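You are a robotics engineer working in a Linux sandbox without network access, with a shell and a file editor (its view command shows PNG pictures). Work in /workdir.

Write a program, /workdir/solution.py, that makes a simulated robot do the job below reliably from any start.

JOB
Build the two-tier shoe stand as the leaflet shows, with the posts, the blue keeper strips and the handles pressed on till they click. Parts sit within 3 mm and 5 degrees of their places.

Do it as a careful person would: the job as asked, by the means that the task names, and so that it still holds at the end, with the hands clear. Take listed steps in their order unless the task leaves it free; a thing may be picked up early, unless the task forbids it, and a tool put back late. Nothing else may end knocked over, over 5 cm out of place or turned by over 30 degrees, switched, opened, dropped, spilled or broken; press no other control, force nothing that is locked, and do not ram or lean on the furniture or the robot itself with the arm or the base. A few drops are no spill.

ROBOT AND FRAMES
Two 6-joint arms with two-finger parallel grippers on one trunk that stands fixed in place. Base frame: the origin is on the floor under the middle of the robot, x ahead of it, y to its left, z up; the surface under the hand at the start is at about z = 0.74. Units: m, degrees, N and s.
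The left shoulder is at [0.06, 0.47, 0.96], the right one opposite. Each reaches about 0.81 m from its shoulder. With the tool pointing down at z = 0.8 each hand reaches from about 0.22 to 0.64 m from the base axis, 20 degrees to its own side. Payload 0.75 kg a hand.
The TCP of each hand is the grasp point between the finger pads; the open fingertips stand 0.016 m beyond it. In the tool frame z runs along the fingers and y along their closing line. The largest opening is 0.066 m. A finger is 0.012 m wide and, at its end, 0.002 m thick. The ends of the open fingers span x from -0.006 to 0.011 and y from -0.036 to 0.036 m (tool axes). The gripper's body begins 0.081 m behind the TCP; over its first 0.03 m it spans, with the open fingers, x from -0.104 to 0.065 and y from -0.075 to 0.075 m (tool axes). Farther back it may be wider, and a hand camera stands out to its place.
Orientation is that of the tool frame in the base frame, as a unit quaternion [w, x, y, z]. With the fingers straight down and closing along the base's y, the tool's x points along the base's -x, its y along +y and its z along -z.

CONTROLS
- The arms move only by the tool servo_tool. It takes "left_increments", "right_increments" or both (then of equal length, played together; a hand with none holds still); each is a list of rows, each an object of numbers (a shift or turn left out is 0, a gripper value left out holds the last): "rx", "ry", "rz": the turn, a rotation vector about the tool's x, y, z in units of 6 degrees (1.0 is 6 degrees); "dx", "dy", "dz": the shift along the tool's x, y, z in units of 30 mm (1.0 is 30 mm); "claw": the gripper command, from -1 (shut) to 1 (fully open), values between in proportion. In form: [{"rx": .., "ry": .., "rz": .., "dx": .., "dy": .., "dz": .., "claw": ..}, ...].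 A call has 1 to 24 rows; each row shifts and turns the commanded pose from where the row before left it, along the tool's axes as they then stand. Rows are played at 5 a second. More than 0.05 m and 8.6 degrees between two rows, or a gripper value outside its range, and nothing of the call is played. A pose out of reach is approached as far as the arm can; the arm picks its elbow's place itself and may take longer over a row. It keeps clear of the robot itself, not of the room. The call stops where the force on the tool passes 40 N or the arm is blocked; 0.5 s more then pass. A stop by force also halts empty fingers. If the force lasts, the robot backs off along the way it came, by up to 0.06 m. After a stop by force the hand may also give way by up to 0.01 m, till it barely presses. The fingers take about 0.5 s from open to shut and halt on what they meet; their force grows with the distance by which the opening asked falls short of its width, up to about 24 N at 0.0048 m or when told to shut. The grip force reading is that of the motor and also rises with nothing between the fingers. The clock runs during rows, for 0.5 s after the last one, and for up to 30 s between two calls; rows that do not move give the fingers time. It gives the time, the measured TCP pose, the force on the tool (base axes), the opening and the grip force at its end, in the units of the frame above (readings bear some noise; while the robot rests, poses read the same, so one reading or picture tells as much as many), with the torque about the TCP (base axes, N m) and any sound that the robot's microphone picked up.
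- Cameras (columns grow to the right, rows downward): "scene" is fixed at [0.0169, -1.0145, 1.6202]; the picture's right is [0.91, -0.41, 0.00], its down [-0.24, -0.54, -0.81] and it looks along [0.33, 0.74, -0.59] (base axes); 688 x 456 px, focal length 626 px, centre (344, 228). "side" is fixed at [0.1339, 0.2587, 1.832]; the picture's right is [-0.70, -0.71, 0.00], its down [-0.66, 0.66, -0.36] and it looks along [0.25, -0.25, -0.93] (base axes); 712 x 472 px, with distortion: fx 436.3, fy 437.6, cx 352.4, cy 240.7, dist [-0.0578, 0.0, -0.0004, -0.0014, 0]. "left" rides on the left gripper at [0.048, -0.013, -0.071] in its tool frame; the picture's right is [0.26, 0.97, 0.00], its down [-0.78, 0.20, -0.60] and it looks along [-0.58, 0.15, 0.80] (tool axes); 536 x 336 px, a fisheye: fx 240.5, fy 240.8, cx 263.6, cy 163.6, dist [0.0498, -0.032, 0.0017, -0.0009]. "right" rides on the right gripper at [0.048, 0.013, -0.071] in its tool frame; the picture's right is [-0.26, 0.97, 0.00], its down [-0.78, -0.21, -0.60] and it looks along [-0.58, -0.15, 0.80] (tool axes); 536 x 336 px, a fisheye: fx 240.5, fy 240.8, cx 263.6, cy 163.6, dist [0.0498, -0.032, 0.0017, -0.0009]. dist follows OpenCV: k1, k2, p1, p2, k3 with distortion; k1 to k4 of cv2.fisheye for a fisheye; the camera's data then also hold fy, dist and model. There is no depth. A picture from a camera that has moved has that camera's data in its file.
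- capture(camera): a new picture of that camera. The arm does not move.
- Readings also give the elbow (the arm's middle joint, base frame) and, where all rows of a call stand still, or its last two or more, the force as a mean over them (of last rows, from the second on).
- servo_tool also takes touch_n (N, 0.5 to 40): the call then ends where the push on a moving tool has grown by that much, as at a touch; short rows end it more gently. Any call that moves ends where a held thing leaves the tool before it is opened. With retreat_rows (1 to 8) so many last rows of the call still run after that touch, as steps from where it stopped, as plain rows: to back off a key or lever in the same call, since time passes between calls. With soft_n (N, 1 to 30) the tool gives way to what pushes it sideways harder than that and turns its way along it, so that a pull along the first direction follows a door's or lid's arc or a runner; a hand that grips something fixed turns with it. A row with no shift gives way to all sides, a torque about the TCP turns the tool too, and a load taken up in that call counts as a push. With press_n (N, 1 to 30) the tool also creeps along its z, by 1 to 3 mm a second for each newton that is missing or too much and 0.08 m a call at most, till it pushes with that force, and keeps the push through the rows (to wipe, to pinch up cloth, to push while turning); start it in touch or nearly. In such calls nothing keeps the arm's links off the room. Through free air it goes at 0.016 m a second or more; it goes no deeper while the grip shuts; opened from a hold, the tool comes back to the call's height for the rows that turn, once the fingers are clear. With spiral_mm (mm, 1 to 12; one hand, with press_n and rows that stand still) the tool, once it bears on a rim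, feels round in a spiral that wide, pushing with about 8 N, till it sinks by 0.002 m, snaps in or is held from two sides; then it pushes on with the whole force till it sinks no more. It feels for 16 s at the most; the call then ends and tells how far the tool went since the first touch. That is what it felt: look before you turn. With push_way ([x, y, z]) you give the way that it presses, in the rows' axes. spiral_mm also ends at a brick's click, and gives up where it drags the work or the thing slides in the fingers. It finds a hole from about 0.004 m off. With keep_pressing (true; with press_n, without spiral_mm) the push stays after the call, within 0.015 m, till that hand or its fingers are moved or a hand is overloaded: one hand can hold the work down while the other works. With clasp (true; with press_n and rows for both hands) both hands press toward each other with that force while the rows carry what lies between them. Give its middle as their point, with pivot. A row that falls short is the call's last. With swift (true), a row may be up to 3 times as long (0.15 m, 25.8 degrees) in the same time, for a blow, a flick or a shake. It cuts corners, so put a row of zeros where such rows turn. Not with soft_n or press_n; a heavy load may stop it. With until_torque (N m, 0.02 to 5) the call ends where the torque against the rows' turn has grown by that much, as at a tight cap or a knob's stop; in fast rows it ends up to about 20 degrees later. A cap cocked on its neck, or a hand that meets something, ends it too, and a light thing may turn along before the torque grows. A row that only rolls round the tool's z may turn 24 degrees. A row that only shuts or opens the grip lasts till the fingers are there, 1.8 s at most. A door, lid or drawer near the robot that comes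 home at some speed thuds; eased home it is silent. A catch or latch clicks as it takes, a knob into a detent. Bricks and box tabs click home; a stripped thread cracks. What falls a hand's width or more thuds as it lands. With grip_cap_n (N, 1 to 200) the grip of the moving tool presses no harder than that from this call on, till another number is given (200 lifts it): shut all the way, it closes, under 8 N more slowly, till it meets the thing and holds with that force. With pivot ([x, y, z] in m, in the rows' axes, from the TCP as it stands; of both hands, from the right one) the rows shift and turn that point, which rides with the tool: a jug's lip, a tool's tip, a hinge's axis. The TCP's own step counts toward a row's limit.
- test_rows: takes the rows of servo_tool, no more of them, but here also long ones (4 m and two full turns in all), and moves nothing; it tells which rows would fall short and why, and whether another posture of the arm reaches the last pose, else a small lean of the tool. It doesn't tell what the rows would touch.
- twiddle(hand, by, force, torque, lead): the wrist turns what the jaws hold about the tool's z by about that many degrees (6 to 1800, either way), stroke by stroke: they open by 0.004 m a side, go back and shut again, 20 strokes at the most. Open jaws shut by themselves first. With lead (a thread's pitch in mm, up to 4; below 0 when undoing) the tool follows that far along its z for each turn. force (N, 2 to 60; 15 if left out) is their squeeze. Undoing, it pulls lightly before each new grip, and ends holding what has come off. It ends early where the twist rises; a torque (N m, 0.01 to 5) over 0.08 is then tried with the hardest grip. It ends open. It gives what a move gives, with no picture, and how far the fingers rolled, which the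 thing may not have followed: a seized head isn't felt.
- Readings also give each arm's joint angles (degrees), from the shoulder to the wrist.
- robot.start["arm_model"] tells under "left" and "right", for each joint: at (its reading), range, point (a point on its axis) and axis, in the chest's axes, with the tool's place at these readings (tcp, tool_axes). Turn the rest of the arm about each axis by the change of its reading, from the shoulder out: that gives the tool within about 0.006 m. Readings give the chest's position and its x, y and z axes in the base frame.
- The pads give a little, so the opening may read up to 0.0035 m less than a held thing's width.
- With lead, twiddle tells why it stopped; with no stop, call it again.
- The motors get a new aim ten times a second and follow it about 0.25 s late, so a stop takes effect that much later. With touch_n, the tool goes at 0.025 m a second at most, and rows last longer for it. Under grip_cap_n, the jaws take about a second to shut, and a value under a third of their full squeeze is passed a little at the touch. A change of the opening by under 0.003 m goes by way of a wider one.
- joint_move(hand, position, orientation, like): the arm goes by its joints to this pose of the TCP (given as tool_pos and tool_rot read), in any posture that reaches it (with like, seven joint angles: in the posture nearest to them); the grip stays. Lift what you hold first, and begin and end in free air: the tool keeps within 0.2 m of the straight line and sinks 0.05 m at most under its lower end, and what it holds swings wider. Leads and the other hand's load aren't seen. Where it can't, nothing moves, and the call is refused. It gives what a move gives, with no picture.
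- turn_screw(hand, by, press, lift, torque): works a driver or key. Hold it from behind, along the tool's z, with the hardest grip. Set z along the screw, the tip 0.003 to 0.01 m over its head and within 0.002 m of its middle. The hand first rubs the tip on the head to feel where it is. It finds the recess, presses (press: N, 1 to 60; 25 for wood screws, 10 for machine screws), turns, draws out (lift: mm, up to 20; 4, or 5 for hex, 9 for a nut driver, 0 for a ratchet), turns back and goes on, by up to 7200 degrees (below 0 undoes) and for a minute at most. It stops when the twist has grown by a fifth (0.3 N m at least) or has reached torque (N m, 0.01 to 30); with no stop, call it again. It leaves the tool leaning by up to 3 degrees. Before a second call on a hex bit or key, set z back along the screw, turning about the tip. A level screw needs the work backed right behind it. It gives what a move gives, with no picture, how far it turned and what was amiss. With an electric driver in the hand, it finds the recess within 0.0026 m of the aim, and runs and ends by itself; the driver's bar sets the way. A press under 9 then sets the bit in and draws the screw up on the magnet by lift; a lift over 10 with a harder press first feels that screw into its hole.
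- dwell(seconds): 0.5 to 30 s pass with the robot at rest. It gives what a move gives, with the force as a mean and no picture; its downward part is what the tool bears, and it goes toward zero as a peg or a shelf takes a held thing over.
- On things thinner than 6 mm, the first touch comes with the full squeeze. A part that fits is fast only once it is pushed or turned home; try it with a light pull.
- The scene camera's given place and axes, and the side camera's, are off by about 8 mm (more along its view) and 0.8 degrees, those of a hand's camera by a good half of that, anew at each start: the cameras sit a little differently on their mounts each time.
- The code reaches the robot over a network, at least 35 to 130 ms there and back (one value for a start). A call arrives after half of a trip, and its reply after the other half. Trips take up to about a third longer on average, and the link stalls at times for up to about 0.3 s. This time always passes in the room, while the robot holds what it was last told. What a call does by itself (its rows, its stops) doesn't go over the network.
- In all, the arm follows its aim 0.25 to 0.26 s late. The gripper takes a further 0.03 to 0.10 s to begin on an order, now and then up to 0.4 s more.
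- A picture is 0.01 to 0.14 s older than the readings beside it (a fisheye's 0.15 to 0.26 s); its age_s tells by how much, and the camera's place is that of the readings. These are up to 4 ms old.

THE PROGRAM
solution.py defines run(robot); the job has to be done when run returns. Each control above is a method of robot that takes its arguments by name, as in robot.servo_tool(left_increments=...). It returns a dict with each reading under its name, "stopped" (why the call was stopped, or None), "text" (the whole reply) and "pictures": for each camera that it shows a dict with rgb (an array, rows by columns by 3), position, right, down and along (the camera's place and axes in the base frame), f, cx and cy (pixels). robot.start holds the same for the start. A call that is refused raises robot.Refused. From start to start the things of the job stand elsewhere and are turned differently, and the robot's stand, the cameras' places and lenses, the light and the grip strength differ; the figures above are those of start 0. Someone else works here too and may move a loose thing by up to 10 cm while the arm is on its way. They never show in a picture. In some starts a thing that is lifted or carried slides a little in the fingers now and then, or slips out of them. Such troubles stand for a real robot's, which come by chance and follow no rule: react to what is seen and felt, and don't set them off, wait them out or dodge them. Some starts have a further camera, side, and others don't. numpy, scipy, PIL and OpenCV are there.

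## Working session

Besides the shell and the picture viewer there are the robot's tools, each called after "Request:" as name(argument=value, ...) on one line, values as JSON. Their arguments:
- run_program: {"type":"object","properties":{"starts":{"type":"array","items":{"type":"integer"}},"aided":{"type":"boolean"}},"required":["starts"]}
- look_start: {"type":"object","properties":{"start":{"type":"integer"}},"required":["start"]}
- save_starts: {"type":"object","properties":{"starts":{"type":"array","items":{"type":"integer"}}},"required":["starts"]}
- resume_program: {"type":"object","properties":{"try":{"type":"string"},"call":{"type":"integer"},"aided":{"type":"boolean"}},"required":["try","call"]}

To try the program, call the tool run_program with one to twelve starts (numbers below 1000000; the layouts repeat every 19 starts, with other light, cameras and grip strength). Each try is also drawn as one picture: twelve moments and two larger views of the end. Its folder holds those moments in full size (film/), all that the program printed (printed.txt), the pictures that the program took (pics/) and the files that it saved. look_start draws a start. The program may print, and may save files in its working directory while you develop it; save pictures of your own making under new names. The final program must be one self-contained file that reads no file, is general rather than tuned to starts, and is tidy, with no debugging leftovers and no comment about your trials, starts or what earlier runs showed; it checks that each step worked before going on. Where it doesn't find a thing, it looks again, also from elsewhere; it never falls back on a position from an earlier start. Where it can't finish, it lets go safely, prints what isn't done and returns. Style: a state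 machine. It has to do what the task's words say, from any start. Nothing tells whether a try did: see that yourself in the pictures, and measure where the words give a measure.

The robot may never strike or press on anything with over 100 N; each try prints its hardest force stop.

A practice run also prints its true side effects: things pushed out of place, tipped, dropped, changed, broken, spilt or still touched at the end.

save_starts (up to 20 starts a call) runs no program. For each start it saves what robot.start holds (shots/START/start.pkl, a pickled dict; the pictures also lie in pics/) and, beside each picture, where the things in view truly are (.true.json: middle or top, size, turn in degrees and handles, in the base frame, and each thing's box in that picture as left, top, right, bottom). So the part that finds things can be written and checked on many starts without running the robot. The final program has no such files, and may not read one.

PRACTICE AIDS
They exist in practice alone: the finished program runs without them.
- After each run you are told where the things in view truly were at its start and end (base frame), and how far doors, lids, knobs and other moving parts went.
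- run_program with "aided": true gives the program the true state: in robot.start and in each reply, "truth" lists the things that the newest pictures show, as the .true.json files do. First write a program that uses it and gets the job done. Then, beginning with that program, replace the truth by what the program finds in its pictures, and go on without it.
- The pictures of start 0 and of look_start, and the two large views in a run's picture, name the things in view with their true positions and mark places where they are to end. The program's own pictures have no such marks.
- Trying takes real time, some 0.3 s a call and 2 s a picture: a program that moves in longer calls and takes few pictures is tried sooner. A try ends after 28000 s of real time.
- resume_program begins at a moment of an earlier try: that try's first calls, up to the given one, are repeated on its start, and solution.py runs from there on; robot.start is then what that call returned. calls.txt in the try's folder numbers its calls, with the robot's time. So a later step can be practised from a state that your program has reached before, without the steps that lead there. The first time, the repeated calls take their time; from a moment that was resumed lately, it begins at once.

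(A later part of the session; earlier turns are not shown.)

```bash
cd /workdir; cat src/a_geom.py src/b_shapes.py src/bb_parts.py
```

```text
"""Builds the two-tier shoe stand with two arms and their hand cameras."""
import contextlib
import itertools
import re

import cv2
import numpy as np
from scipy.ndimage import map_coordinates
from scipy.spatial import cKDTree
from scipy.spatial.transform import Rotation

TABLE = 0.74
X, Y, Z = np.eye(3)
MM = 0.001
DEG = np.pi / 180


# ------------------------------------------------------------------ geometry

def turn(vector):
    """Rotation matrix of a rotation vector."""
    return cv2.Rodrigues(np.asarray(vector, float))[0]


def turn_vector(rot):
    return Rotation.from_matrix(rot).as_rotvec()


def pose(position=(0, 0, 0), rot=None):
    result = np.eye(4)
    result[:3, 3] = position
    if rot is not None:
        result[:3, :3] = rot
    return result


def flat_pose(x, y, yaw, z=TABLE):
    return pose((x, y, z), turn(Z * yaw))


def yaw_of(T):
    return np.arctan2(T[1, 0], T[0, 0])


def inverse(T):
    return np.linalg.inv(T)


def apply(T, points):
    return np.asarray(points) @ T[:3, :3].T + T[:3, 3]


def apply_each(poses, points):
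    """The same points carried by each pose of an array."""
    return points @ np.swapaxes(poses[..., :3, :3], -1, -2) + poses[..., None, :3, 3]


def shifted(T, shift):
    return pose(shift) @ T


def nudged(T, step):
    """T shifted by step[:3] and turned about its own origin by step[3:]."""
    return pose(T[:3, 3] + step[:3], turn(step[3:]) @ T[:3, :3])


def difference(A, B):
    """The step that nudges B onto A."""
    rotation = turn_vector(A[..., :3, :3] @ np.swapaxes(B[..., :3, :3], -1, -2))
    return np.concatenate([A[..., :3, 3] - B[..., :3, 3], rotation], axis=-1)


def norm(v):
    return np.sqrt(np.sum(np.square(v), axis=-1))


def unit(v):
    return v / np.maximum(norm(v), 1e-12)[..., None]


def skew(v):
    return np.array([[0, -v[2], v[1]], [v[2], 0, -v[0]], [-v[1], v[0], 0]])


def spaced(a, b, step):
    """Points about one step apart between a and b, the ends left out."""
    a, b = np.asarray(a, float), np.asarray(b, float)
    count = max(1, int(round(norm(b - a) / step)))
    return a + np.outer((np.arange(count) + 0.5) / count, b - a)


def thinned(points, step):
    """One of the points from each cube of that size."""
    return points[np.unique(np.round(points / step), axis=0, return_index=True)[1]]


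# ------------------------------------------------------------- part drawings

CONTOUR, CREASE, HOLE = range(3)
FILLET = 0.8 * MM


class Shape:
    """A solid made of boxes and cylinders, with the edges that a camera sees of it."""

    def __init__(self, name, colour, boxes=(), cylinders=(), tube=None, holes=(), step=2.5 * MM):
        self.name, self.colour, self.step = name, colour, step
        self.boxes = np.array([np.sort(box, axis=0) for box in boxes], float).reshape(-1, 2, 3)
        rounds = list(cylinders)
        if tube is not None:
            rounds += [(a, b, tube[1]) for a, b in zip(tube[0], tube[0][1:])]
        self.starts = np.array([c[0] for c in rounds], float).reshape(-1, 3)
        self.ends = np.array([c[1] for c in rounds], float).reshape(-1, 3)
        self.radii = np.array([c[2] for c in rounds], float)
        self.lengths = norm(self.ends - self.starts)
        self.axes = unit(self.ends - self.starts)
        self.edges = self._sharp_edges(len(cylinders), holes)
        spine = [np.r_[p, axis, r] for a, b, axis, r in zip(self.starts, self.ends, self.axes, self.radii)
                 for p in spaced(a, b, step)]
        self.spine = np.array(spine).reshape(-1, 7)
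        skin = np.vstack([self.edges[:, :3]] + [p[:3] + self._ring(p[3:6], p[6]) * p[6] for p in self.spine])
        self.skin = thinned(skin, 3 * MM)
        self.hull = thinned(skin, 12 * MM)

    def contains(self, points):
        points = points[:, None]
        in_box = ((points > self.boxes[:, 0]) & (points < self.boxes[:, 1])).all(2).any(1)
        along = ((points - self.starts) * self.axes).sum(2)
        across = norm(points - self.starts - along[..., None] * self.axes)
        return in_box | ((along > 0) & (along < self.lengths) & (across < self.radii)).any(1)

    def _ring(self, axis, radius):
        u = unit(np.cross(axis, X if abs(axis[0]) < 0.9 else Y))
        angles = np.linspace(0, 2 * np.pi, max(12, int(3 * np.pi * radius / self.step)), endpoint=False)
        return np.outer(np.cos(angles), u) + np.outer(np.sin(angles), np.cross(axis, u))

    def _sharp_edges(self, capped, holes):
        """Rows of a point, the normals of the two faces that meet there, and a flag for a hole's rim."""
        rows = []
        for box in self.boxes:
            for axis, s, t in itertools.product(range(3), (0, 1), (0, 1)):
                i, j = (axis + 1) % 3, (axis + 2) % 3
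                a, b = box.copy()
                a[i] = b[i] = box[s, i]
                a[j] = b[j] = box[t, j]
                faces = np.r_[np.eye(3)[i] * (2 * s - 1), np.eye(3)[j] * (2 * t - 1)]
                rows += [np.r_[p, faces, 0] for p in spaced(a, b, self.step)]
        for k in range(capped):
            for centre, sign in ((self.starts[k], -1), (self.ends[k], 1)):
                rows += [np.r_[centre + out * self.radii[k], self.axes[k] * sign, out, 0]
                         for out in self._ring(self.axes[k], self.radii[k])]
        rows = np.array(rows)
        aside = (rows[:, 3:6] - rows[:, 6:9]) * 0.2 * MM
        rows = list(rows[~self.contains(rows[:, :3] + aside) & ~self.contains(rows[:, :3] - aside)])
        for centre, axis, radius in holes:
            rows += [np.r_[centre + out * radius, axis, -out, 1] for out in self._ring(axis, radius)]
        return np.array(rows)

    def outline(self, eye):
        """Edge points that face the eye, their tangents, their outward ways and their kinds."""
        point, first, second, hole = np.split(self.edges, (3, 6, 9), axis=1)
        sight = unit(eye - point)
        front = np.c_[(first * sight).sum(1), (second * sight).sum(1)]
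        hole = hole[:, 0] > 0
        kind = np.where(hole, HOLE, np.where(front.min(1) <= 0, CONTOUR, CREASE))
        keep = np.where(hole, front[:, 0] > 0.3, np.where(kind == CONTOUR, front.max(1) > 0, front.min(1) > 0.2))
        tangent, bisector = np.cross(first, second), unit(first + second)
        grazed = unit(np.cross(tangent, sight))
        grazed *= np.sign((grazed * bisector).sum(1, keepdims=True))
        normal = np.where((kind == CONTOUR)[:, None], grazed, bisector)
        point = point + (normal - first - second) * FILLET * ~hole[:, None]
        centre, axis, radius = np.split(self.spine, (3, 6), axis=1)
        away = eye - centre
        away -= (away * axis).sum(1, keepdims=True) * axis
        cosine = np.minimum(radius / np.maximum(norm(away), 1e-9)[:, None], 1)
        side = np.cross(axis, unit(away)) * np.sqrt(1 - cosine ** 2)
        out = np.vstack([unit(away) * cosine + side, unit(away) * cosine - side])
        return (np.vstack([point[keep], np.tile(centre, (2, 1)) + out * np.tile(radius, (2, 1))]),
                np.vstack([tangent[keep], axis, axis]),
                np.vstack([normal[keep], out]),
                np.r_[kind[keep], np.full(len(out), CONTOUR)])

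    def depth(self, eye, rays):
        """How far each ray from the eye runs before it meets the solid."""
        result = np.full(len(rays), np.inf)
        with np.errstate(divide="ignore", invalid="ignore"):
            if len(self.boxes):
                enter, leave = 0.0, np.inf
                for k in range(3):
                    a, b = ((self.boxes[:, s, k] - eye[k]) / rays[:, k, None] for s in (0, 1))
                    enter, leave = np.maximum(enter, np.minimum(a, b)), np.minimum(leave, np.maximum(a, b))
                result = np.where(enter < leave, enter, np.inf).min(1)
            if len(self.radii):
                height = ((eye - self.starts) * self.axes).sum(1)
                offset = eye - self.starts - height[:, None] * self.axes
                slope = rays @ self.axes.T
                a, b = 1 - slope ** 2, rays @ offset.T
                root = np.sqrt(b * b - a * (norm(offset) ** 2 - self.radii ** 2))
                low, high = -height / slope, (self.lengths - height) / slope
                enter = np.maximum(np.maximum((-b - root) / a, np.minimum(low, high)), 0)
                leave = np.minimum((-b + root) / a, np.maximum(low, high))
                result = np.minimum(result, np.where(enter < leave, enter, np.inf).min(1))
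        return result


# ---------------------------------------------- the kit (dimensions in mm)

HALF_DEPTH, HALF_WIDTH = 90, 155  # from the stand's middle to the posts
POCKETS, PINS, ENDS = (-54, -18, 18, 54), (-36, 36), (-HALF_DEPTH, HALF_DEPTH)
POCKET_FLOOR, BAR_TOP, RING_TOP, PIN_TOP = 10, 20.7, 26, 28
LOWER_TIER = 10.3
POST_FOOT, POST_SHOULDER, POST_TOP = 18, 139, 183.2
UPPER_TIER = LOWER_TIER + RING_TOP - POST_FOOT + POST_SHOULDER
ROD_RADIUS, ROD_END = 5, 162
STRIP_TOP = 12.6


def mm(*values):
    return np.array(values, float) * MM


def upright(x, y, low, high, radius):
    return mm(x, y, low), mm(x, y, high), radius * MM


def side_bar(y, z, outward):
    """Boxes and cylinders of a bar whose pockets are walled on the outward side."""
    def box(x0, x1, y0, y1, z0, z1):
        return mm((x0, y + outward * y0, z + z0), (x1, y + outward * y1, z + z1))

    cuts = [-82] + [x + side for x in POCKETS for side in (-5.7, 5.7)] + [82]
    boxes = [box(-82, 82, -12, 12, 1, POCKET_FLOOR), box(-82, 82, 8, 12, POCKET_FLOOR, BAR_TOP)]
    boxes += [box(a, b, -12, 8, POCKET_FLOOR, BAR_TOP) for a, b in zip(cuts[::2], cuts[1::2])]
    pins = [upright(x, y, z + BAR_TOP, z + PIN_TOP, 2.7) for x in PINS]
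    return boxes, pins + [upright(x, y, z / 2, z + RING_TOP, 11.8) for x in ENDS]


def base_frame():
    left, right = (side_bar(side * HALF_WIDTH, LOWER_TIER, side) for side in (1, -1))
    rails = [mm((x - 5.9, -HALF_WIDTH, 12), (x + 5.9, HALF_WIDTH, 22)) for x in ENDS]
    return left[0] + right[0] + rails, left[1] + right[1]


def arch(angle):
    return mm(HALF_DEPTH * np.cos(angle), 0, 29.5 + 62.4 * np.sin(angle))


FRAME = Shape("base frame", "grey", *base_frame(), step=3 * MM)
BAR = Shape("side bar", "grey", *side_bar(0, 0, 1))
ROD = Shape("rod", "steel", cylinders=[(mm(-ROD_END, 0, 0), mm(ROD_END, 0, 0), ROD_RADIUS * MM)], step=3 * MM)
STRIP = Shape("keeper strip", "blue", [mm((-69, -12, 0), (69, 12, STRIP_TOP))],
              holes=[(mm(x, 0, STRIP_TOP), Z, 3.1 * MM) for x in PINS])
POST = Shape("post", "grey", cylinders=[upright(0, 0, 0, POST_FOOT, 5.9), upright(0, 0, POST_FOOT, POST_SHOULDER, 8.7),
                                        upright(0, 0, POST_SHOULDER, POST_TOP, 5.9)])
HANDLE = Shape("handle", "grey", cylinders=[upright(x, 0, 0, 27, 11.6) for x in ENDS],
               tube=([arch(angle) for angle in np.linspace(0, np.pi, 21)], 7.7 * MM))
```

```bash
cd /workdir; cat src/g_arm.py src/h_kit.py
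```

```text
# ------------------------------------------------------------------ the arms

OPEN = 0.066
GIVE = np.array([0.2, 0.2, 0.18, 0.5, 0.5, 0.5]) * DEG  # how far each joint yields to one newton metre
PAD_X = 3.5 * MM  # the middle of the finger pads, across the tool


class Setback(Exception):
    """A step that did not work."""


def hand_spheres(opening):
    """Centres and radii of spheres that fill the hand; each radius includes the room that this bit needs."""
    finger = mm((1.5, 1.5, 13.5, 2.2), (6, 1.5, 13.5, 2.2), (-1, 3, 6, 3.5), (7.5, 3, 6, 3.5), (-3, 5, -4, 6),
                (8.5, 5, -4, 6), (-5, 9, -17, 10), (9, 9, -17, 10), (-8, 13, -35, 15), (14, 13, -35, 16),
                (-10, 16, -58, 20), (16, 16, -58, 22))
    finger[:, 1] += opening / 2
    body = [(0, y, -98, 28) for y in (-58, -30, 30, 58)] + [(46, y, -85, 28) for y in (-13, 13)]
    body += [(0, 0, z, 48) for z in (-115, -155, -200)] + [(-50, 0, -135, 28)]
    body += [(-80, y, -122, 36) for y in (-14, 14)]
    return np.vstack([finger, finger * (1, -1, 1, 1), mm(*body)])


def joint_lag(q, way):
    """How far friction and weight keep each joint from its aim after it has moved that way."""
    wrist = forward(0 * X, q)[0] @ (0, 0, -HAND, 1)
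    lifting = 0.9 + 8 * norm(wrist[:2]) ** 2
    return DEG * np.where(way > 0, (-0.13, 0.25, -0.05, -0.16, -0.16, -0.14), (0.13, lifting, 0.75, 0.16, 0.16, 0.14))


class Arm:
    """One arm: its readings, its calibrated model, its camera and what it holds."""

    def __init__(self, robot, side, readings):
        self.robot, self.side, self.readings = robot, side, readings
        self.sign = 1 if side == "left" else -1
        self.shoulder = np.array(readings["chest position"]) + (0.06, 0.47 * self.sign, 0)
        self.lens = View(robot.capture(camera=side)["pictures"][side])
        self.model = ArmModel(self.shoulder, inverse(self.stated_pose()) @ self.lens.T)
        self.library = posture_library(self)
        self.aim, self.way = self.joints(), np.ones(6)
        self.opening = OPEN
        self.table_colour = self.clear_sight = None
        self.load = self.grasp = None

    def read(self, name):
        return np.array(self.readings[f"{self.side}_{name}"])

    def stated_pose(self):
        return pose(self.read("tool_pos"), Rotation.from_quat(np.roll(self.read("tool_rot"), -1)).as_matrix())

    def joints(self):
        """The joint angles, refined by the finer reading of the tool's pose."""
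        q = self.read("joint angles")[[0, 1, 3, 4, 5, 6]] * np.where([1, 0, 0, 1, 0, 1], -self.sign, 1) * DEG
        weights = np.repeat([7.0, 0.8], 3)
        miss = difference(self.stated_pose(), forward(self.shoulder, q)[0]) * weights
        slopes = jacobian(q) * weights[:, None]
        return q + np.linalg.solve(slopes.T @ slopes + np.eye(6), slopes.T @ miss)

    @property
    def T(self):
        return self.model.tool(self.joints())

    def spheres(self, q, opening=None):
        """Centres and radii of spheres that fill the hand and the arm in an array of postures."""
        hand = hand_spheres(self.opening if opening is None else opening)
        T, elbow = forward(0 * X, q + self.model.offsets)
        shares = np.linspace(0, 0.85, 7)[:, None]
        elbow, wrist = elbow[..., None, :], apply_each(T, -HAND * Z[None])
        centres = np.concatenate([apply_each(T, hand[:, :3]), elbow + shares * (wrist - elbow)], axis=-2)
        return apply(self.model.foot, centres), np.r_[hand[:, 3], np.full(len(shares), 0.05)]

    def bulk(self, q):
        """The same spheres, and more for the load."""
        centres, radii = self.spheres(q)
        hull = apply(inverse(self.grasp), self.load.shape.hull) if self.load else np.zeros((0, 3))
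        centres = np.concatenate([centres, apply_each(self.model.tool(q), hull)], axis=-2)
        return centres, np.r_[radii, np.full(len(hull), 3 * MM)]

    def hold(self, part):
        """Notes that the part, as it now stands, is fast in this hand."""
        self.load, self.grasp = part, inverse(part.T) @ self.T

    def _note(self, reply):
        self.readings.update(reply)
        for heard in re.findall(r"heard: (.*)", reply.get("text", "")):
            self.readings["sounds"] += re.findall(r"snap|click|pop", heard)
            trace("heard", heard)
        if self.load:
            self.load.T = self.T @ inverse(self.grasp)
        return reply

    def look(self):
        view = View(self.robot.capture(camera=self.side)["pictures"][self.side], self.table_colour, self.joints())
        self.model.foot = self.model.calibrated_foot
        view.T = self.model.camera(view.joints)
        self._note({})
        return view

    def trust(self, view):
        """Corrects the model, for postures near this one, by the camera's fitted pose."""
        self.model.foot = view.T @ inverse(self.model.camera(view.joints)) @ self.model.foot
        if self.load:
            self.hold(self.load)

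    def learn_camera(self, views):
        """Learns the table's colour and the open fingers' outline from many views."""
        colours = np.array([view.table_colour for view in views])
        self.table_colour = np.median(colours / colours[:, 1:2], axis=0) * np.median(colours[:, 1])
        for view in views:
            view.balance(self.table_colour)
        clear = np.median([view.usable for view in views], axis=0)
        self.clear_sight = ramp(cv2.blur(clear, (61, 61), borderType=cv2.BORDER_CONSTANT), 0.7, 1)

    def posture(self, x, y, z, heading, lean, roll):
        """The joint angles for a pose that is given for the left arm and mirrored for the right."""
        axes = tool_axes(-self.sign * heading * DEG, lean * DEG, -self.sign * roll * DEG)
        return self.model.joints(pose((x, y * self.sign, z), axes))

    def restate_aim(self):
        """Gives the aim as an absolute pose, so that errors of the relative steps don't pile up."""
        T = forward(self.shoulder, self.aim)[0]
        quaternion = np.roll(Rotation.from_matrix(T[:3, :3]).as_quat(), 1)
        try:
            self._note(self.robot.joint_move(hand=self.side, position=T[:3, 3].tolist(),
                                             orientation=quaternion.tolist()))
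        except self.robot.Refused:
            self._note(self.robot.dwell(seconds=0.5))

    def play(self, aims, opening=None):
        """Sends the motors through these joint aims, one a row."""
        poses = forward(self.shoulder, np.vstack([self.aim, aims]))[0]
        rows = []
        for step in inverse(poses[:-1]) @ poses[1:]:
            shift, spun = step[:3, 3] / 0.03, turn_vector(step[:3, :3]) / (6 * DEG)
            count = int(max(norm(shift), norm(spun)) / 1.4) + 1
            rows += [np.r_[turn(-spun * 6 * DEG * k / count) @ shift, spun] / count for k in range(count)]
        rows = [dict(zip(("dx", "dy", "dz", "rx", "ry", "rz"), row.tolist())) for row in rows]
        if opening is not None:
            rows[0]["claw"], self.opening = 2 * opening / OPEN - 1, opening
        self.aim = np.array(aims[-1])
        for first in range(0, len(rows), 24):
            reply = self._note(self.robot.servo_tool(**{f"{self.side}_increments": rows[first:first + 24]}))
            if reply["stopped"]:
                self.aim = self.joints()
                raise Setback(f"the {self.side} arm was stopped: {reply['stopped']}")

    def follow(self, postures):
        """Goes through the postures, one a row, leading each joint by its expected lag."""
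        aims, last = [], self.joints()
        for q in postures:
            moved = abs(q - last) > 0.04 * DEG
            self.way, last = np.where(moved, np.sign(q - last), self.way), np.where(moved, q, last)
            aims.append(q - joint_lag(q, self.way))
        self.play(aims)

    def sweep(self, route):
        """Goes straight in the joints from posture to posture, slowing at each corner."""
        postures = []
        for a, b in zip([self.joints()] + route, route):
            count = int(max(abs(b - a).max() / (7 * DEG), norm((b - a) * JOINT_LEVERS) / 0.035)) + 1
            postures += list(a + np.outer(np.r_[0.5:count, count] / count, b - a))
        self.follow(postures)
        self.restate_aim()

    def line(self, goal, step=10 * MM):
        """Moves the tool straight to a pose, slowing toward the end."""
        start = self.T
        change = difference(goal, start)
        count = int(max(norm(change[:3]) / step, norm(change[3:]) / (4 * DEG))) + 3
        shares = 1 - np.linspace(1, 0, count + 1)[1:] ** 1.8
        self.follow(self.model.joints(np.array([nudged(start, change * share) for share in shares])))

    def lower(self, goal, step=3 * MM):
        """Steps over a pose that lies nearly straight below, and goes slowly down to it."""
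        height = max(self.T[2, 3] - goal[2, 3], 0)
        heights = np.linspace(height, 0, int(height / step) + 3)[1:]
        self.follow(self.model.joints(np.array([shifted(goal, h * Z) for h in heights])))

    def press(self, goal, newtons):
        """Leads the joints beyond a pose so that the tool presses straight down there."""
        q = self.model.joints(goal)
        torques = -newtons * jacobian(q)[2]
        self.way = np.where(abs(torques) > 0.3, np.sign(torques), self.way)
        self.play(np.linspace(self.aim, q - joint_lag(q, self.way) + GIVE * torques, 4)[1:])

    def set_opening(self, opening):
        """Opens or shuts the fingers, with the arm eased so that it pushes no way."""
        q = self.joints()
        self.play([q - (joint_lag(q, self.way) + joint_lag(q, -self.way)) / 2] * 3, opening)
        self.opening = max(opening, float(self.read("grip_width")))


# ------------------------------------------------- grasps and the leaflet

NEVER = np.inf


def fan(site, closing, approach, depth, width, leans, cost=0.0):
    """Grasps of one site that lean about the closing line, with the camera on either side."""
    grasps = []
    for lean, sign in itertools.product(leans, (1, -1)):
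        along = turn(closing * lean * DEG) @ approach
        axes = np.array([np.cross(sign * closing, along), sign * closing, along]).T
        grasps.append((pose(site - axes @ (PAD_X, 0, depth * MM), axes), width * MM, cost + (lean / 60) ** 2))
    return grasps


class Handling:
    """How a kind of part is gripped, which turns leave it the same, and how it goes into its place."""

    def __init__(self, fans, twins, pegs, travel, snaps=False):
        grasps, self.twins = [], np.array(twins)
        for grasp in itertools.chain(*fans):
            if all(abs(self.twins @ grasp[0] - other[0]).max((1, 2)).min() > 1e-6 for other in grasps):
                grasps.append(grasp)
        self.grasps, self.widths, self.fitting_costs = map(np.array, zip(*grasps))
        self.all_grasps = self.twins[:, None] @ self.grasps
        self.opening = self.widths.max() + 14 * MM
        self.pegs, self.travel, self.snaps = mm(*pegs), travel * MM, snaps

    def twin_near(self, T, wanted):
        twins = T @ self.twins
        return twins[np.argmin(norm(difference(twins, wanted)))]


def leans(most):
    return range(-most, most + 1, 15)


HALF_TURNS = [pose(), rolled(180, Z)]
HANDLING = {
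    ROD: Handling([fan(mm(x, 0, 0), Y, -Z, 8, 10, leans(45), x / 12) for x in (0, 30, 70)],
                  [half @ rolled(spun) for half in HALF_TURNS for spun in range(0, 360, 15)],
                  [(-HALF_WIDTH, 0, 0), (HALF_WIDTH, 0, 0)], BAR_TOP - POCKET_FLOOR),
    STRIP: Handling([fan(mm(x, 0, 8), Y, -Z, 11, 24, leans(60), x / 10) for x in (0, 18, 36, 58)]
                    + [fan(mm(45, 4, 6.3), Z, -Y, 8, STRIP_TOP, (-30, 0, 30), NEVER)],
                    HALF_TURNS, [(x, 0, 0) for x in PINS], PIN_TOP - BAR_TOP, snaps=True),
    POST: Handling([fan(mm(0, 0, z), Y, unit(X - Z), 5, width, leans(30), cost)
                    for z, width, cost in ((85, 17.4, 0.5), (120, 17.4, 0), (170, 11.8, 2))],
                   [rolled(spun, Z) for spun in range(0, 360, 20)], [(0, 0, 0)], POST_FOOT, snaps=True),
    BAR: Handling([fan(mm(x, 0, 13), Y, -Z, 8, 24, leans(60), (x / 25) ** 2) for x in (-70, -36, 0, 36, 70)]
                  + [fan(mm(x, y, z), closing, approach, 9, width, (-30, 0, 30), NEVER) for x in (-68, 0, 68)
                     for y, z, closing, approach, width in ((0, 7, Y, Z, 24), (4, 11, Z, -Y, 20), (-4, 11, Z, Y, 20))],
                  [pose()], [(x, 0, 0) for x in ENDS], POST_TOP - POST_SHOULDER),
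    HANDLE: Handling([fan(arch(angle * DEG), Y, -Z, 6, 15.4, leans(60), (90 - angle) / 5) for angle in (90, 75, 60, 35)]
                     + [fan(arch(90 * DEG), *apply(rolled(aside), [Y, -Z]), 6, 15.4, leans(45), aside / 20)
                        for aside in (20, 40)]
                     + [fan(arch(angle * DEG), unit(arch(angle * DEG) * (1, 1, 1.2)), turn(X * aside * DEG) @ -Z,
                            10, 15.4, (-30, 0, 30), NEVER) for angle in (90, 45) for aside in (90, -90)],
                     HALF_TURNS, [(x, 0, 0) for x in ENDS], POST_TOP - POST_SHOULDER - RING_TOP, snaps=True),
}


class Slot:
    """A part's place on the frame, the slots that bear its pegs, and the part once it sits there."""

    def __init__(self, name, shape, x=0, y=0, z=0, yaw=0, bases=()):
        self.name, self.shape, self.bases = name, shape, bases
        self.place = pose(mm(x, y, z), turn(Z * yaw * DEG))
        self.part = None

    def seat(self, frame):
        """Where the part is to sit, going by where its bases really are."""
        pegs = HANDLING[self.shape].pegs
        drawn = apply(frame.T @ self.place, pegs)
        real = np.array([apply(base.part.T @ inverse(base.place) @ self.place, peg) for base, peg in zip(self.bases, pegs)])
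        swing = np.cross(unit(drawn[-1] - drawn[0]), unit(real[-1] - real[0]))
        return nudged(frame.T @ self.place, np.r_[(real - drawn).mean(0), swing])


def leaflet_slots():
    """The frame's own slot and all the others, in the leaflet's order."""
    sides = {"right": -HALF_WIDTH, "left": HALF_WIDTH}
    ends = {"far": HALF_DEPTH, "near": -HALF_DEPTH}

    def tier(name, z, bars):
        rods = [Slot(f"{name} rod {k + 1}", ROD, x, 0, z + POCKET_FLOOR + ROD_RADIUS, 90, bars)
                for k, x in enumerate(POCKETS[::-1])]
        return rods + [Slot(f"{name} {side} keeper strip", STRIP, 0, y, z + BAR_TOP, 0, (bar, bar))
                       for (side, y), bar in zip(sides.items(), bars)]

    base = Slot("base frame", FRAME)
    posts = {(end, side): Slot(f"{end} {side} post", POST, x, y, UPPER_TIER - POST_SHOULDER, 0, (base,))
             for end, x in ends.items() for side, y in reversed(sides.items())}
    pairs = {side: (posts["near", side], posts["far", side]) for side in sides}
    bars = [Slot("right side bar", BAR, 0, -HALF_WIDTH, UPPER_TIER, 180, pairs["right"][::-1]),
            Slot("left side bar", BAR, 0, HALF_WIDTH, UPPER_TIER, 0, pairs["left"])]
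    handles = [Slot(f"{side} handle", HANDLE, 0, y, UPPER_TIER + RING_TOP, 0, pairs[side])
               for side, y in reversed(sides.items())]
    return [base, *tier("lower", LOWER_TIER, (base, base)), *posts.values(), *bars[::-1],
            *tier("upper", UPPER_TIER, bars), *handles]
```

```bash
cd /workdir; cat src/i_plan.py
```

```text
# ------------------------------------------------------------------ planning

STAND_OFF = 55 * MM  # from this far back an empty hand comes to a grasp
LIFT = 45 * MM
HOVER = 25 * MM
MARGIN = 20 * MM
HANDOVER_COST = 6


def backed(T, distance=STAND_OFF):
    return T @ pose(-distance * Z)


def gaps(first, second):
    """The least gap between two sets of spheres, each given as centres and radii."""
    (a, a_radii), (b, b_radii) = first, second
    squares = (a * a).sum(-1)[..., None] + (b * b).sum(-1)[..., None, :] - 2 * a @ np.swapaxes(b, -1, -2)
    return (np.sqrt(abs(squares)) - a_radii[:, None] - b_radii).min((-1, -2))


class Room:
    """The table, the parts on it, and the leaflet that leans back behind the frame's first place."""

    def __init__(self, parts, site):
        self.tree = cKDTree(np.vstack([-Z] + [apply(part.T, part.shape.skin) for part in parts]))
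        self.site = site

    def distance(self, points):
        x, y, z = np.moveaxis(apply(inverse(self.site), points), -1, 0)
        leaflet = np.max([0.135 + 0.3 * z - x, 0.15 * (abs(y) - 0.2), z - 0.32], axis=0)
        parts = self.tree.query(points, eps=0.02, distance_upper_bound=0.09)[0]
        return np.min([parts, leaflet, points[..., 2] - TABLE], axis=0)

    def clearance(self, spheres):
        return (self.distance(spheres[0]) - spheres[1]).min(-1)


def strain(q):
    """A cost that grows as a posture nears the joints' limits."""
    spare = np.minimum(q - JOINT_LOW, JOINT_HIGH - q)
    return np.where(within_range(q), np.sum(ramp(spare, 20 * DEG, 0) ** 2, axis=-1) + 0.3 * q[..., 3] ** 2, NEVER)


def grasp_costs(arm, room, poses, opening, lift):
    """For each tool pose, the cost of coming to it with open fingers and of going straight up from it."""
    stages = [poses, backed(poses, STAND_OFF / 3), backed(poses), shifted(poses, lift * Z)]
    postures = arm.model.joints(np.array(stages))
    costs = strain(postures).mean(0)
    for q, width in zip(postures, (opening, opening, OPEN, opening)):
        usable = costs < NEVER
        clearance = room.clearance(arm.spheres(q[usable], width))
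        costs[usable] += np.where(clearance > 0, 2 * ramp(clearance, 5 * MM, 0), NEVER)
    return costs


class Stage:
    """A hand at a tool pose with one of a part's grasps."""

    def __init__(self, arm, T, grasp):
        self.arm, self.T, self.grasp = arm, T, grasp


class Meeting:
    """The best poses in which two hands can hold a part together, for each pair of its grasps."""

    def __init__(self, arms, room, shape):
        handling, self.arms = HANDLING[shape], arms
        yaws = (0,) if shape is POST else range(0, 360, 30)
        rolls = (0,) if shape in (POST, ROD) else range(0, 360, 45)
        middle = pose(-shape.hull.mean(0))
        places = [pose((room.site[0, 3] - back, 0, z)) @ rolled(yaw, Z) @ rolled(roll) @ middle
                  for back, z in ((0.14, 0.90), (0.18, 0.96), (0.14, 1.04)) for yaw in yaws for roll in rolls]
        self.poses = np.array(places)[:, None, None] @ handling.all_grasps
        self.costs = []
        for arm in arms:
            postures = arm.model.joints(np.array([self.poses, backed(self.poses)]))
            costs = strain(postures).mean(0) + 3 * (self.poses[..., 2, 3] - 0.9)
            costs[room.distance(apply_each(np.array(places), shape.hull)).min(1) < MARGIN] = NEVER
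            usable = costs < NEVER
            costs[usable] += np.where(room.clearance(arm.spheres(postures[:, usable], OPEN)).min(0) > MARGIN, 0, NEVER)
            self.costs.append(np.float32(costs))
        hand = np.float32(hand_spheres(handling.opening))
        centres, radii = np.float32(apply_each(handling.all_grasps, hand[:, :3])), hand[:, 3]
        gap = np.array([gaps((own, radii), (centres, radii)) for own in centres[0]])
        self.crowding = np.float32(np.where(gap > 15 * MM, 2 * ramp(gap, 45 * MM, 15 * MM), NEVER))
        between = (inverse(handling.twins)[:, None] @ handling.twins)[:, :, None]
        self.relative = abs(between - handling.twins).max((3, 4)).argmin(2)
        self.table = np.array([self._choices(k).min((0, 1, 2)) for k in range(len(handling.grasps))])

    def _choices(self, first_grasp):
        """Costs by place, the first hand's twin, the second hand's twin and its grasp."""
        first, second = self.costs
        return first[:, :, first_grasp, None, None] + second[:, None] + self.crowding[first_grasp][self.relative]

    def costs_from(self, giver):
        return self.table if giver is self.arms[0] else self.table.T

    def stages(self, giver, given, taken):
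        order = 1 if giver is self.arms[0] else -1
        grasps = (given, taken)[::order]
        choices = self._choices(grasps[0])[..., grasps[1]]
        place, *twins = np.unravel_index(choices.argmin(), choices.shape)
        return [Stage(arm, self.poses[place, twin, k], k) for arm, twin, k in zip(self.arms, twins, grasps)][::order]


def cheapest_stages(arm, room, handling, part_poses, lift, extra_costs=0):
    """For each grasp: its least cost at any of the part's poses, and the stage that has it."""
    poses = (np.array(part_poses)[:, None, None] @ handling.all_grasps).reshape(-1, len(handling.grasps), 4, 4)
    costs = grasp_costs(arm, room, poses, handling.opening, lift) + np.repeat(extra_costs, len(handling.twins))[:, None]
    return [(costs[best, k], [Stage(arm, poses[best, k], k)]) for k, best in enumerate(costs.argmin(0))]


def picking_stages(arm, room, parts, frame):
    """The ways to pick up one of the parts; those go first that the stand would hem in or the other arm can't reach."""
    poses = np.array([part.T for part in parts])
    apart = cKDTree(apply(frame.T, FRAME.hull)).query(poses[:, :3, 3])[0]
    extra = 40 * np.minimum(apart, 0.16) - 8 * arm.sign * poses[:, 1, 3]
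    return cheapest_stages(arm, room, HANDLING[parts[0].shape], poses, LIFT, extra - extra.min())


def plan_transfer(arms, room, shape, beginnings, seat):
    """The cheapest stages that bring a part to its seat, with up to three handovers; None if there are none."""
    handling, meeting, ways, best = HANDLING[shape], None, beginnings, (NEVER, None)
    endings = {arm: cheapest_stages(arm, room, handling, [seat], handling.travel + HOVER) for arm in arms}
    for handovers in range(4):
        for arm in arms:
            for (cost, stages), (last_cost, last), fitting in zip(ways[arm], endings[arm], handling.fitting_costs):
                best = min(best, (cost + last_cost + fitting, stages + last), key=lambda way: way[0])
        if best[0] <= min(cost for arm in arms for cost, _ in ways[arm]) + HANDOVER_COST:
            break
        meeting, earlier, ways = meeting or Meeting(arms, room, shape), ways, {}
        for giver, taker in (arms, arms[::-1]):
            costs = np.array([[cost] for cost, _ in earlier[giver]]) + meeting.costs_from(giver) + HANDOVER_COST
            ways[taker] = [(costs[given, taken], earlier[giver][given][1] + [(giver, given, taken)])
                           for taken, given in enumerate(costs.argmin(0))]
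    trace("plan cost", round(best[0], 2))
    if best[1] is None:
        return None
    first, *handovers, last = best[1]
    return [first] + [stage for handover in handovers for stage in meeting.stages(*handover)] + [last]


def posture_library(arm):
    """Many easy postures with the hand over the table."""
    low, high = (0.2, -0.15, 0.8, -1.2, -0.3, -np.pi), (0.7, 0.6, 1.25, 1.2, 1.3, np.pi)
    x, y, z, aside, lean, roll = np.random.default_rng(0).uniform(low, high, (60000, 6)).T
    poses = np.tile(pose(), (len(x), 1, 1))
    poses[:, :3, 3] = np.c_[x, y * arm.sign, z]
    poses[:, :3, :3] = tool_axes(np.arctan2(y * arm.sign - arm.shoulder[1], x - arm.shoulder[0]) + aside, lean, roll)
    postures = backward(arm.shoulder, poses)
    return postures[strain(postures) < 0.9]


JOINT_LEVERS = np.array([0.45, 0.45, 0.35, 0.15, 0.2, 0.1])


def plan_route(arm, goal, clearance):
    """Postures between which the arm can go straight in its joints to the goal; None if there is no way."""
    ends = np.array([arm.joints(), goal])
    tools, end_clearance = arm.model.tool(ends), clearance(ends)

    def free(postures):
        apart = norm((postures[:, None] - ends) * JOINT_LEVERS)
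        return clearance(postures) > np.minimum((end_clearance - 2 * MM + 0.15 * apart).min(1), MARGIN)

    def open_between(a, b):
        postures = spaced(a * JOINT_LEVERS, b * JOINT_LEVERS, 10 * MM) / JOINT_LEVERS
        return free(postures[len(postures) % 5 // 2::5]).all() and free(postures).all()

    exits = arm.model.joints(np.concatenate([shifted(backed(tools, back), Z * up)
                                             for back in (0, 0.05, 0.1) for up in (0.02, 0.05, 0.1, 0.15, 0.2, 0.26)]))
    blends = np.random.default_rng(0).choice(len(exits), (2, 80))
    nodes = np.vstack([exits, exits[blends].mean(0), np.c_[exits[blends[0], :5], exits[blends[1], 5]], arm.library[:150]])
    nodes = np.vstack([ends, nodes[within_range(nodes) & free(nodes)]])
    length = norm((nodes[:, None] - nodes) * JOINT_LEVERS) + 0.05
    cost, routes = np.full(length.shape, NEVER), {0: []}
    cost[0, 1:] = length[0, 1:]
    for _ in range(2500):
        a, b = np.unravel_index(np.argmin(cost + length[1]), cost.shape)
        if cost[a, b] == NEVER or 1 in routes:
            break
        if open_between(nodes[a], nodes[b]):
            routes[b] = routes[a] + [nodes[b]]
            cost[b] = cost[a, b] + length[b]
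            cost[:, list(routes)] = NEVER
        cost[a, b] = NEVER
    trace("route", _, len(routes.get(1, ())))
    return routes.get(1)


def plan_viewpoint(arm, worker, points, parts, clearance):
    """A posture from which the arm's camera sees the points well, across the working hand's line of sight."""
    postures = np.vstack([[arm.joints()], arm.library])
    cameras = arm.model.camera(postures)
    eyes = cameras[:, None, :3, 3]
    rays, ranges = unit(points - eyes), norm(points - eyes)
    own_rays = unit(points - worker.model.camera(worker.joints())[:3, 3])
    worth = (0.1 + norm(np.cross(rays, own_rays)) ** 2) * ramp(-rays[..., 2], 0.1, 0.45) / np.maximum(ranges, 0.14) ** 2
    worth *= sample(arm.clear_sight, arm.lens.project(apply_each(inverse(cameras), points), pose()))
    worth[0] *= 1.5
    best = np.argsort(-worth.sum(1))[:600]
    centres, radii = worker.spheres(worker.joints())
    along = np.clip(np.einsum("npk,nsk->nps", rays[best], centres - eyes[best]), 0, ranges[best, :, None] - 15 * MM)
    passes = norm(eyes[best, None] + along[..., None] * rays[best, :, None] - centres) - radii
    worth = worth[best] * (passes.min(2) > 0) * (clearance(postures[best]) > 1.5 * MARGIN)[:, None]
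    for k, point in enumerate(points):
        for part in parts:
            hits = part.shape.depth(apply(inverse(part.T), point), -rays[best, k] @ part.T[:3, :3])
            worth[hits < NEVER, k] *= 0.3
    return postures[best[worth.sum(1).argmax()]] if worth.any() else None
```

```bash
cd /workdir; cat src/j_job.py
```

```text
# ------------------------------------------------------------------- the job

# Tool poses of the left hand (x, y, z, heading, lean, roll) from which the table is surveyed; the last is for resting.
SURVEY_POSES = [(0.36, 0.03, 1.0, -10, 0, 0), (0.43, 0.09, 1.0, 45, 12, -35), (0.41, 0.12, 1.05, 0, 0, 80),
                (0.45, 0.25, 1.02, 0, 0, -15), (0.49, 0.41, 1.02, 0, 0, -85), (0.40, 0.20, 1.03, 55, 35, 0),
                (0.26, 0.2, 1.05, 0, 0, -10), (0.28, 0.42, 1.07, 0, -8, -25)]
GAP = 6 * MM  # between a part and its place, for the last look
MOST_SETBACKS = 6  # for one part


class Job:
    """The state machine: each state is a method that returns the next state."""

    def __init__(self, robot):
        readings = dict(robot.start, sounds=[])
        self.arms = [Arm(robot, side, readings) for side in ("left", "right")]
        self.slots, self.sounds = leaflet_slots(), readings["sounds"]
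        self.parts, self.frame, self.site = [], None, None
        self.slot = self.part = self.handling = self.held = None
        self.stages, self.setbacks = [], 0

    def run(self):
        state = self.survey
        while state:
            trace("STATE", state.__name__)
            try:
                state = state()
            except Setback as setback:
                print(f"Setback: {setback}")
                self.setbacks += 1
                state = self.recover if self.setbacks < MOST_SETBACKS else self.finish

    # ---- helpers

    def other(self, arm):
        return self.arms[arm is self.arms[0]]

    def loose(self, shape):
        fitted = [slot.part for slot in self.slots]
        return [part for part in self.parts if part.shape is shape and part not in fitted]

    def room(self):
        loads = [arm.load for arm in self.arms]
        return Room([part for part in self.parts if part not in loads], self.site)

    def clearance_of(self, arm):
        """A function that tells how far the arm and its load keep from everything else in given postures."""
        room, other = self.room(), self.other(arm)
        fixed = other.bulk(other.joints())

        def clearance(postures):
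            moving = arm.bulk(postures)
            return np.minimum(room.clearance(moving), gaps(moving, fixed) - 5 * MM)
        return clearance

    def travel(self, arm, goal, onward=None):
        """Takes an arm to a posture; the other one makes way if it is near that or the next posture."""
        other = self.other(arm)
        needed = np.array([goal, goal if onward is None else onward])
        crowded = gaps(arm.bulk(needed), other.spheres(other.joints())).min() < 1.5 * MARGIN
        route = None if crowded and not other.load else plan_route(arm, goal, self.clearance_of(arm))
        if route is None and not other.load:
            self.rest(other)
            route = plan_route(arm, goal, self.clearance_of(arm))
        if route is None:
            raise Setback(f"the {arm.side} arm finds no free way")
        arm.sweep(route)

    def rest(self, arm):
        route = plan_route(arm, arm.posture(*SURVEY_POSES[-1]), self.clearance_of(arm))
        if route:
            arm.sweep(route)

    def come_before(self, stage):
        self.travel(stage.arm, *stage.arm.model.joints(np.array([backed(stage.T), stage.T])))

    def observe(self, arms, priors=(), slack=1.0):
        """Fits the hands, their loads and the parts with priors to a new picture from each of these arms."""
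        views, priors = [arm.look() for arm in arms], list(priors)
        for arm, view in zip(arms, views):
            if arm.load:
                pads = arm.T @ pose((PAD_X, 0, 8 * MM))
                priors.append(Prior(arm.load, np.multiply((2, 0.7, 2), slack), np.multiply((1.5, 3, 1.5), slack), view, pads))
        pairs = list(itertools.product(views, [prior.body for prior in priors]))
        fit = Fit(pairs, priors + [Prior(view, 1, 0.2) for view in views], self.parts)
        for arm, view in zip(arms, views):
            arm.trust(view)
        trace("observed", fit, views)
        return fit

    def square_up(self):
        """Puts the fitted parts where the drawing has them on the frame."""
        for slot in self.slots[1:]:
            if slot.part:
                slot.part.T = self.frame.T @ slot.place

    def observe_slot(self, priors=(), slack=1.0):
        """Looks at the part and at what is to bear it."""
        self.square_up()
        bases = dict.fromkeys(base.part for base in self.slot.bases if base.part is not self.frame)
        stand = [Prior(self.frame, (2, 2, 0.05), (0.02, 0.02, 0.6))] + [Prior(base, 0.4, 0.25, self.frame) for base in bases]
        fit = self.observe(self.arms, stand + list(priors), slack)
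        for part in (self.frame, self.part):
            if fit.support(part)[1] < 0.45:
                raise Setback(f"the {part.shape.name} is not where it was expected")
        trace("pegs", np.round(self.peg_offsets() / MM, 1).tolist())

    def seat(self):
        return self.handling.twin_near(self.slot.seat(self.frame), self.part.T)

    def peg_offsets(self):
        return apply(self.part.T, self.handling.pegs) - apply(self.seat(), self.handling.pegs)

    def snapped(self):
        return bool(self.sounds) and self.sounds[-1] != "pop"

    def take(self, stage):
        """Goes in on the part from the stand-off and shuts the fingers on it."""
        arm, grasp = stage.arm, self.handling.grasps[stage.grasp]
        goal = self.handling.twin_near(self.part.T, stage.T @ inverse(grasp)) @ grasp
        arm.set_opening(self.handling.opening)
        arm.line(goal)
        trace("reached", np.round(difference(arm.T, goal)[:3] / MM, 1))
        if norm(difference(arm.T, goal)[:3]) > 5 * MM:
            raise Setback(f"the {arm.side} hand met something on its way to the {self.part.shape.name}")
        arm.set_opening(0)
        trace("width", arm.opening, np.round(difference(arm.T, goal)[:3] / MM, 1))
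        if not -4 * MM < arm.opening - self.handling.widths[stage.grasp] < 2.5 * MM:
            raise Setback(f"the {arm.side} hand did not get hold of the {self.part.shape.name}")
        closing = arm.T[:3, 1]
        self.part.T = shifted(self.part.T, closing * (closing @ difference(arm.T, goal)[:3]))
        arm.hold(self.part)
        self.held = stage

    def let_go(self, arm):
        arm.load = None
        arm.set_opening(min(max(self.handling.opening, arm.opening + 8 * MM), OPEN))
        arm.line(backed(arm.T))
        arm.set_opening(OPEN)

    # ---- states

    def survey(self):
        """Looks over the table from many poses, calibrates the arms on the frame and finds the parts."""
        all_views = []
        self.arms[1].sweep([self.arms[1].posture(*SURVEY_POSES[-1])])
        for arm in self.arms:
            all_views.append([])
            for place in SURVEY_POSES:
                arm.sweep([arm.posture(*place)])
                all_views[-1].append(arm.look())
            arm.learn_camera(all_views[-1])
        result = calibrate([arm.model for arm in self.arms], all_views)
        if result is None:
            raise Setback("the base frame was not found")
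        models, self.frame = result
        for arm, model, views in zip(self.arms, models, all_views):
            arm.model = model
            for view in views:
                view.T = model.camera(view.joints)
        self.slots[0].part, self.site = self.frame, self.frame.T
        survey = Survey(sum(all_views, []), [self.frame])
        for shape in (STRIP, POST, HANDLE, BAR, ROD):
            survey.find(shape, sum(slot.shape is shape for slot in self.slots), RESTS[shape][:1])
        self.parts = survey.known
        return self.choose

    def choose(self):
        """Takes the leaflet's next slot and plans how a part gets there."""
        slot = next((slot for slot in self.slots if slot.part is None), None)
        if slot is None:
            return self.finish
        if slot is not self.slot:
            self.slot, self.handling, self.setbacks = slot, HANDLING[slot.shape], 0
        trace("SLOT", slot.name)
        loose, room = self.loose(slot.shape), self.room()
        if not loose:
            raise Setback(f"no loose {slot.shape.name} is in sight")
        if self.held:
            beginnings = {arm: [(0 if (arm, k) == (self.held.arm, self.held.grasp) else NEVER, [self.held])
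                                for k in range(len(self.handling.grasps))] for arm in self.arms}
        else:
            beginnings = {arm: picking_stages(arm, room, loose, self.frame) for arm in self.arms}
        self.stages = plan_transfer(self.arms, room, slot.shape, beginnings, slot.seat(self.frame))
        if self.stages is None:
            raise Setback(f"no {slot.shape.name} can be brought to its place")
        trace("stages", self.stages)
        return self.onward if self.held else self.pick

    def pick(self):
        """Looks at the part once more from close by, grips it and lifts it."""
        stage = self.stages[0]
        place = stage.T @ inverse(self.handling.grasps[stage.grasp])
        self.part = part = min(self.loose(self.slot.shape), key=lambda part: norm(part.T[:3, 3] - place[:3, 3]))
        self.come_before(stage)
        middle = pose(apply(part.T, part.shape.hull).mean(0))
        fit = self.observe([stage.arm], [Prior(part, (2, 2, 0.5), (0.7, 0.7, 1.5), axes=middle)])
        if fit.support(part)[1] < 0.45:
            raise Setback(f"the {part.shape.name} has been moved")
        self.take(stage)
        stage.arm.line(shifted(stage.arm.T, LIFT * Z))
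        return self.onward

    def onward(self):
        self.stages.pop(0)
        return self.hand_over if len(self.stages) > 1 else self.carry

    def hand_over(self):
        giving, taking = self.stages.pop(0), self.stages[0]
        self.travel(giving.arm, giving.arm.model.joints(giving.T))
        self.come_before(taking)
        if self.observe(self.arms).support(self.part)[1] < 0.45:
            raise Setback(f"the {self.part.shape.name} is not in the hand as expected")
        self.take(taking)
        self.let_go(giving.arm)
        self.rest(giving.arm)
        return self.onward

    def carry(self):
        """Brings the part over its place, and the other hand to where it can watch."""
        stage, height = self.stages[0], self.handling.travel
        arm, watcher = stage.arm, self.other(stage.arm)
        seat = self.handling.twin_near(self.slot.seat(self.frame), stage.T @ inverse(arm.grasp))
        goal = seat @ arm.grasp
        postures = arm.model.joints(np.array([shifted(goal, (height + HOVER) * Z), goal, backed(goal)]))
        self.travel(arm, *postures[:2])
        clearance, ahead = self.clearance_of(watcher), [arm.bulk(q) for q in postures[1:]]

        def spare(q):
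            return np.min([clearance(q)] + [gaps(watcher.bulk(q), bulk) for bulk in ahead], axis=0)
        points = apply(seat, self.handling.pegs) + (height + 4 * MM) * Z
        viewpoint = plan_viewpoint(watcher, arm, points, [part for part in self.parts if part is not self.part], spare)
        if viewpoint is not None and norm(viewpoint - watcher.joints()) > 1 * DEG:
            self.travel(watcher, viewpoint)
        return self.align

    def align(self):
        """Measures how the part sits in the hand and brings it just over its place."""
        arm = self.held.arm
        self.observe_slot()
        arm.line(shifted(self.seat(), (self.handling.travel + GAP) * Z) @ arm.grasp)
        return self.insert

    def insert(self):
        """Lowers the part until its pegs have entered; where they land on a rim, it lifts and tries a little aside."""
        arm, travel, aside = self.held.arm, self.handling.travel, 0 * X
        self.sounds.clear()
        for attempt in range(7):
            self.observe_slot(slack=0.6 if attempt else 0.3)
            goal = shifted(self.seat(), aside) @ arm.grasp
            arm.lower(shifted(goal, max(travel - 11 * MM, 0) * Z))
            offset = self.peg_offsets().mean(0)
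            trace("lowered", np.round(offset / MM, 1), arm.read("contact_force"))
            if offset[2] < max(travel - 11 * MM, 0) + 3 * MM:
                return self.press
            arm.line(shifted(goal, (travel + 2 * GAP) * Z))
            aside = 0.5 * (aside - offset) * (1, 1, 0) + 0.25 * MM * attempt * turn(Z * 2.4 * attempt) @ X
        raise Setback(f"the {self.slot.name} does not go in")

    def press(self):
        """Pushes the part home, harder and harder if it is to click."""
        arm = self.held.arm
        goal = self.seat() @ arm.grasp
        if self.handling.travel > 11 * MM:
            arm.lower(goal, 4 * MM)
        for newtons in (5, 10, 16, 24) if self.handling.snaps else (2, 5, 9):
            if self.snapped() if self.handling.snaps else self.peg_offsets()[:, 2].mean() < 1.5 * MM:
                return self.release
            arm.press(goal, newtons)
            trace("pressed", newtons, np.round(self.peg_offsets().mean(0) / MM, 1), arm.read("contact_force"))
        if self.snapped():
            return self.release
        self.observe_slot()
        raise Setback(f"the {self.slot.name} does not go home")

    def release(self):
        """Lets go, and checks that the part sits in its place."""
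        arm, self.held = self.held.arm, None
        self.let_go(arm)
        self.part.T = self.seat()
        self.observe_slot([Prior(self.part, 1.5, 0.6, self.frame)])
        offsets = self.peg_offsets()
        if norm(offsets.mean(0)) > 3 * MM or self.handling.snaps and not self.snapped():
            raise Setback(f"the {self.slot.name} does not sit fast in its place")
        self.slot.part = self.part
        self.square_up()
        return self.choose

    def recover(self):
        """Frees the hands from whatever went wrong."""
        if self.held and self.held.arm.read("grip_width") < 4 * MM:
            self.held = None
        for arm in self.arms:
            if self.held and arm is self.held.arm:
                arm.line(shifted(arm.T, np.clip(self.handling.travel + HOVER - self.peg_offsets()[:, 2].min(), 0, 0.07) * Z))
            elif arm.opening < OPEN:
                self.let_go(arm)
        return self.look_again if self.frame else self.survey

    def look_again(self):
        """Looks over the table with the free hands until the frame and all loose parts are accounted for."""
        sought = self.part.T[:3, 3] if self.part else self.frame.T[:3, 3]
        lookouts = [(arm, arm.posture(*place)) for arm in self.arms if not arm.load for place in SURVEY_POSES]
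        lookouts.sort(key=lambda lookout: norm(apply(lookout[0].model.camera(lookout[1]), (0, -0.08, 0.35)) - sought))
        views = []
        for arm, posture in lookouts:
            if self.room().clearance(arm.spheres(posture)) > MARGIN:
                with contextlib.suppress(Setback):
                    self.travel(arm, posture)
                    views.append(arm.look())
                    if len(views) in (5, 9) and self.take_stock(views):
                        return self.choose
        self.take_stock(views)
        return self.choose

    def take_stock(self, views):
        """Refits the parts that the views show, searches for the missing ones, and tells whether all are known."""
        def gone(part):
            trial = Part(part.shape, part.T)
            fit = Fit([(view, trial) for view in best_views(views, part, 4)], [Prior(trial, (2, 2, 0.3), (0.1, 0.1, 1))],
                      [other for other in self.parts if other is not part])
            count, share = fit.support(trial)
            trace("stock", part.shape.name, count, round(share, 2))
            if count > 60 and share > 0.55:
                part.T = trial.T
            return share < 0.45 and (fit.in_sight(trial) > 40 or part is self.part)

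        if gone(self.frame):
            found = Survey(views).find(FRAME, 1, RESTS[FRAME], 0.05)
            if not found:
                return False
            self.frame.T = max(found[0].T @ HALF_TURNS, key=lambda T: T[0, 0])
        self.frame.T = flat_pose(*self.frame.T[:2, 3], yaw_of(self.frame.T))
        self.square_up()
        loads = [arm.load for arm in self.arms]
        lost = [part for shape in HANDLING for part in self.loose(shape) if part not in loads and gone(part)]
        survey = Survey(views, [part for part in self.parts if part not in lost])
        for shape in HANDLING:
            missing = sum(slot.shape is shape for slot in self.slots) - sum(part.shape is shape for part in survey.known)
            if missing > 0:
                survey.find(shape, missing, RESTS[shape], 1.5)
        self.parts = survey.known
        trace("known", len(self.parts))
        return len(self.parts) >= len(self.slots)

    def finish(self):
        """Takes the hands away and reports."""
        for arm in self.arms:
            with contextlib.suppress(Setback):
                self.rest(arm)
        missing = [slot.name for slot in self.slots if slot.part is None]
        print("Not done: " + ", ".join(missing) if missing else "The shoe stand is built.")


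def run(robot):
    Job(robot).run()
```

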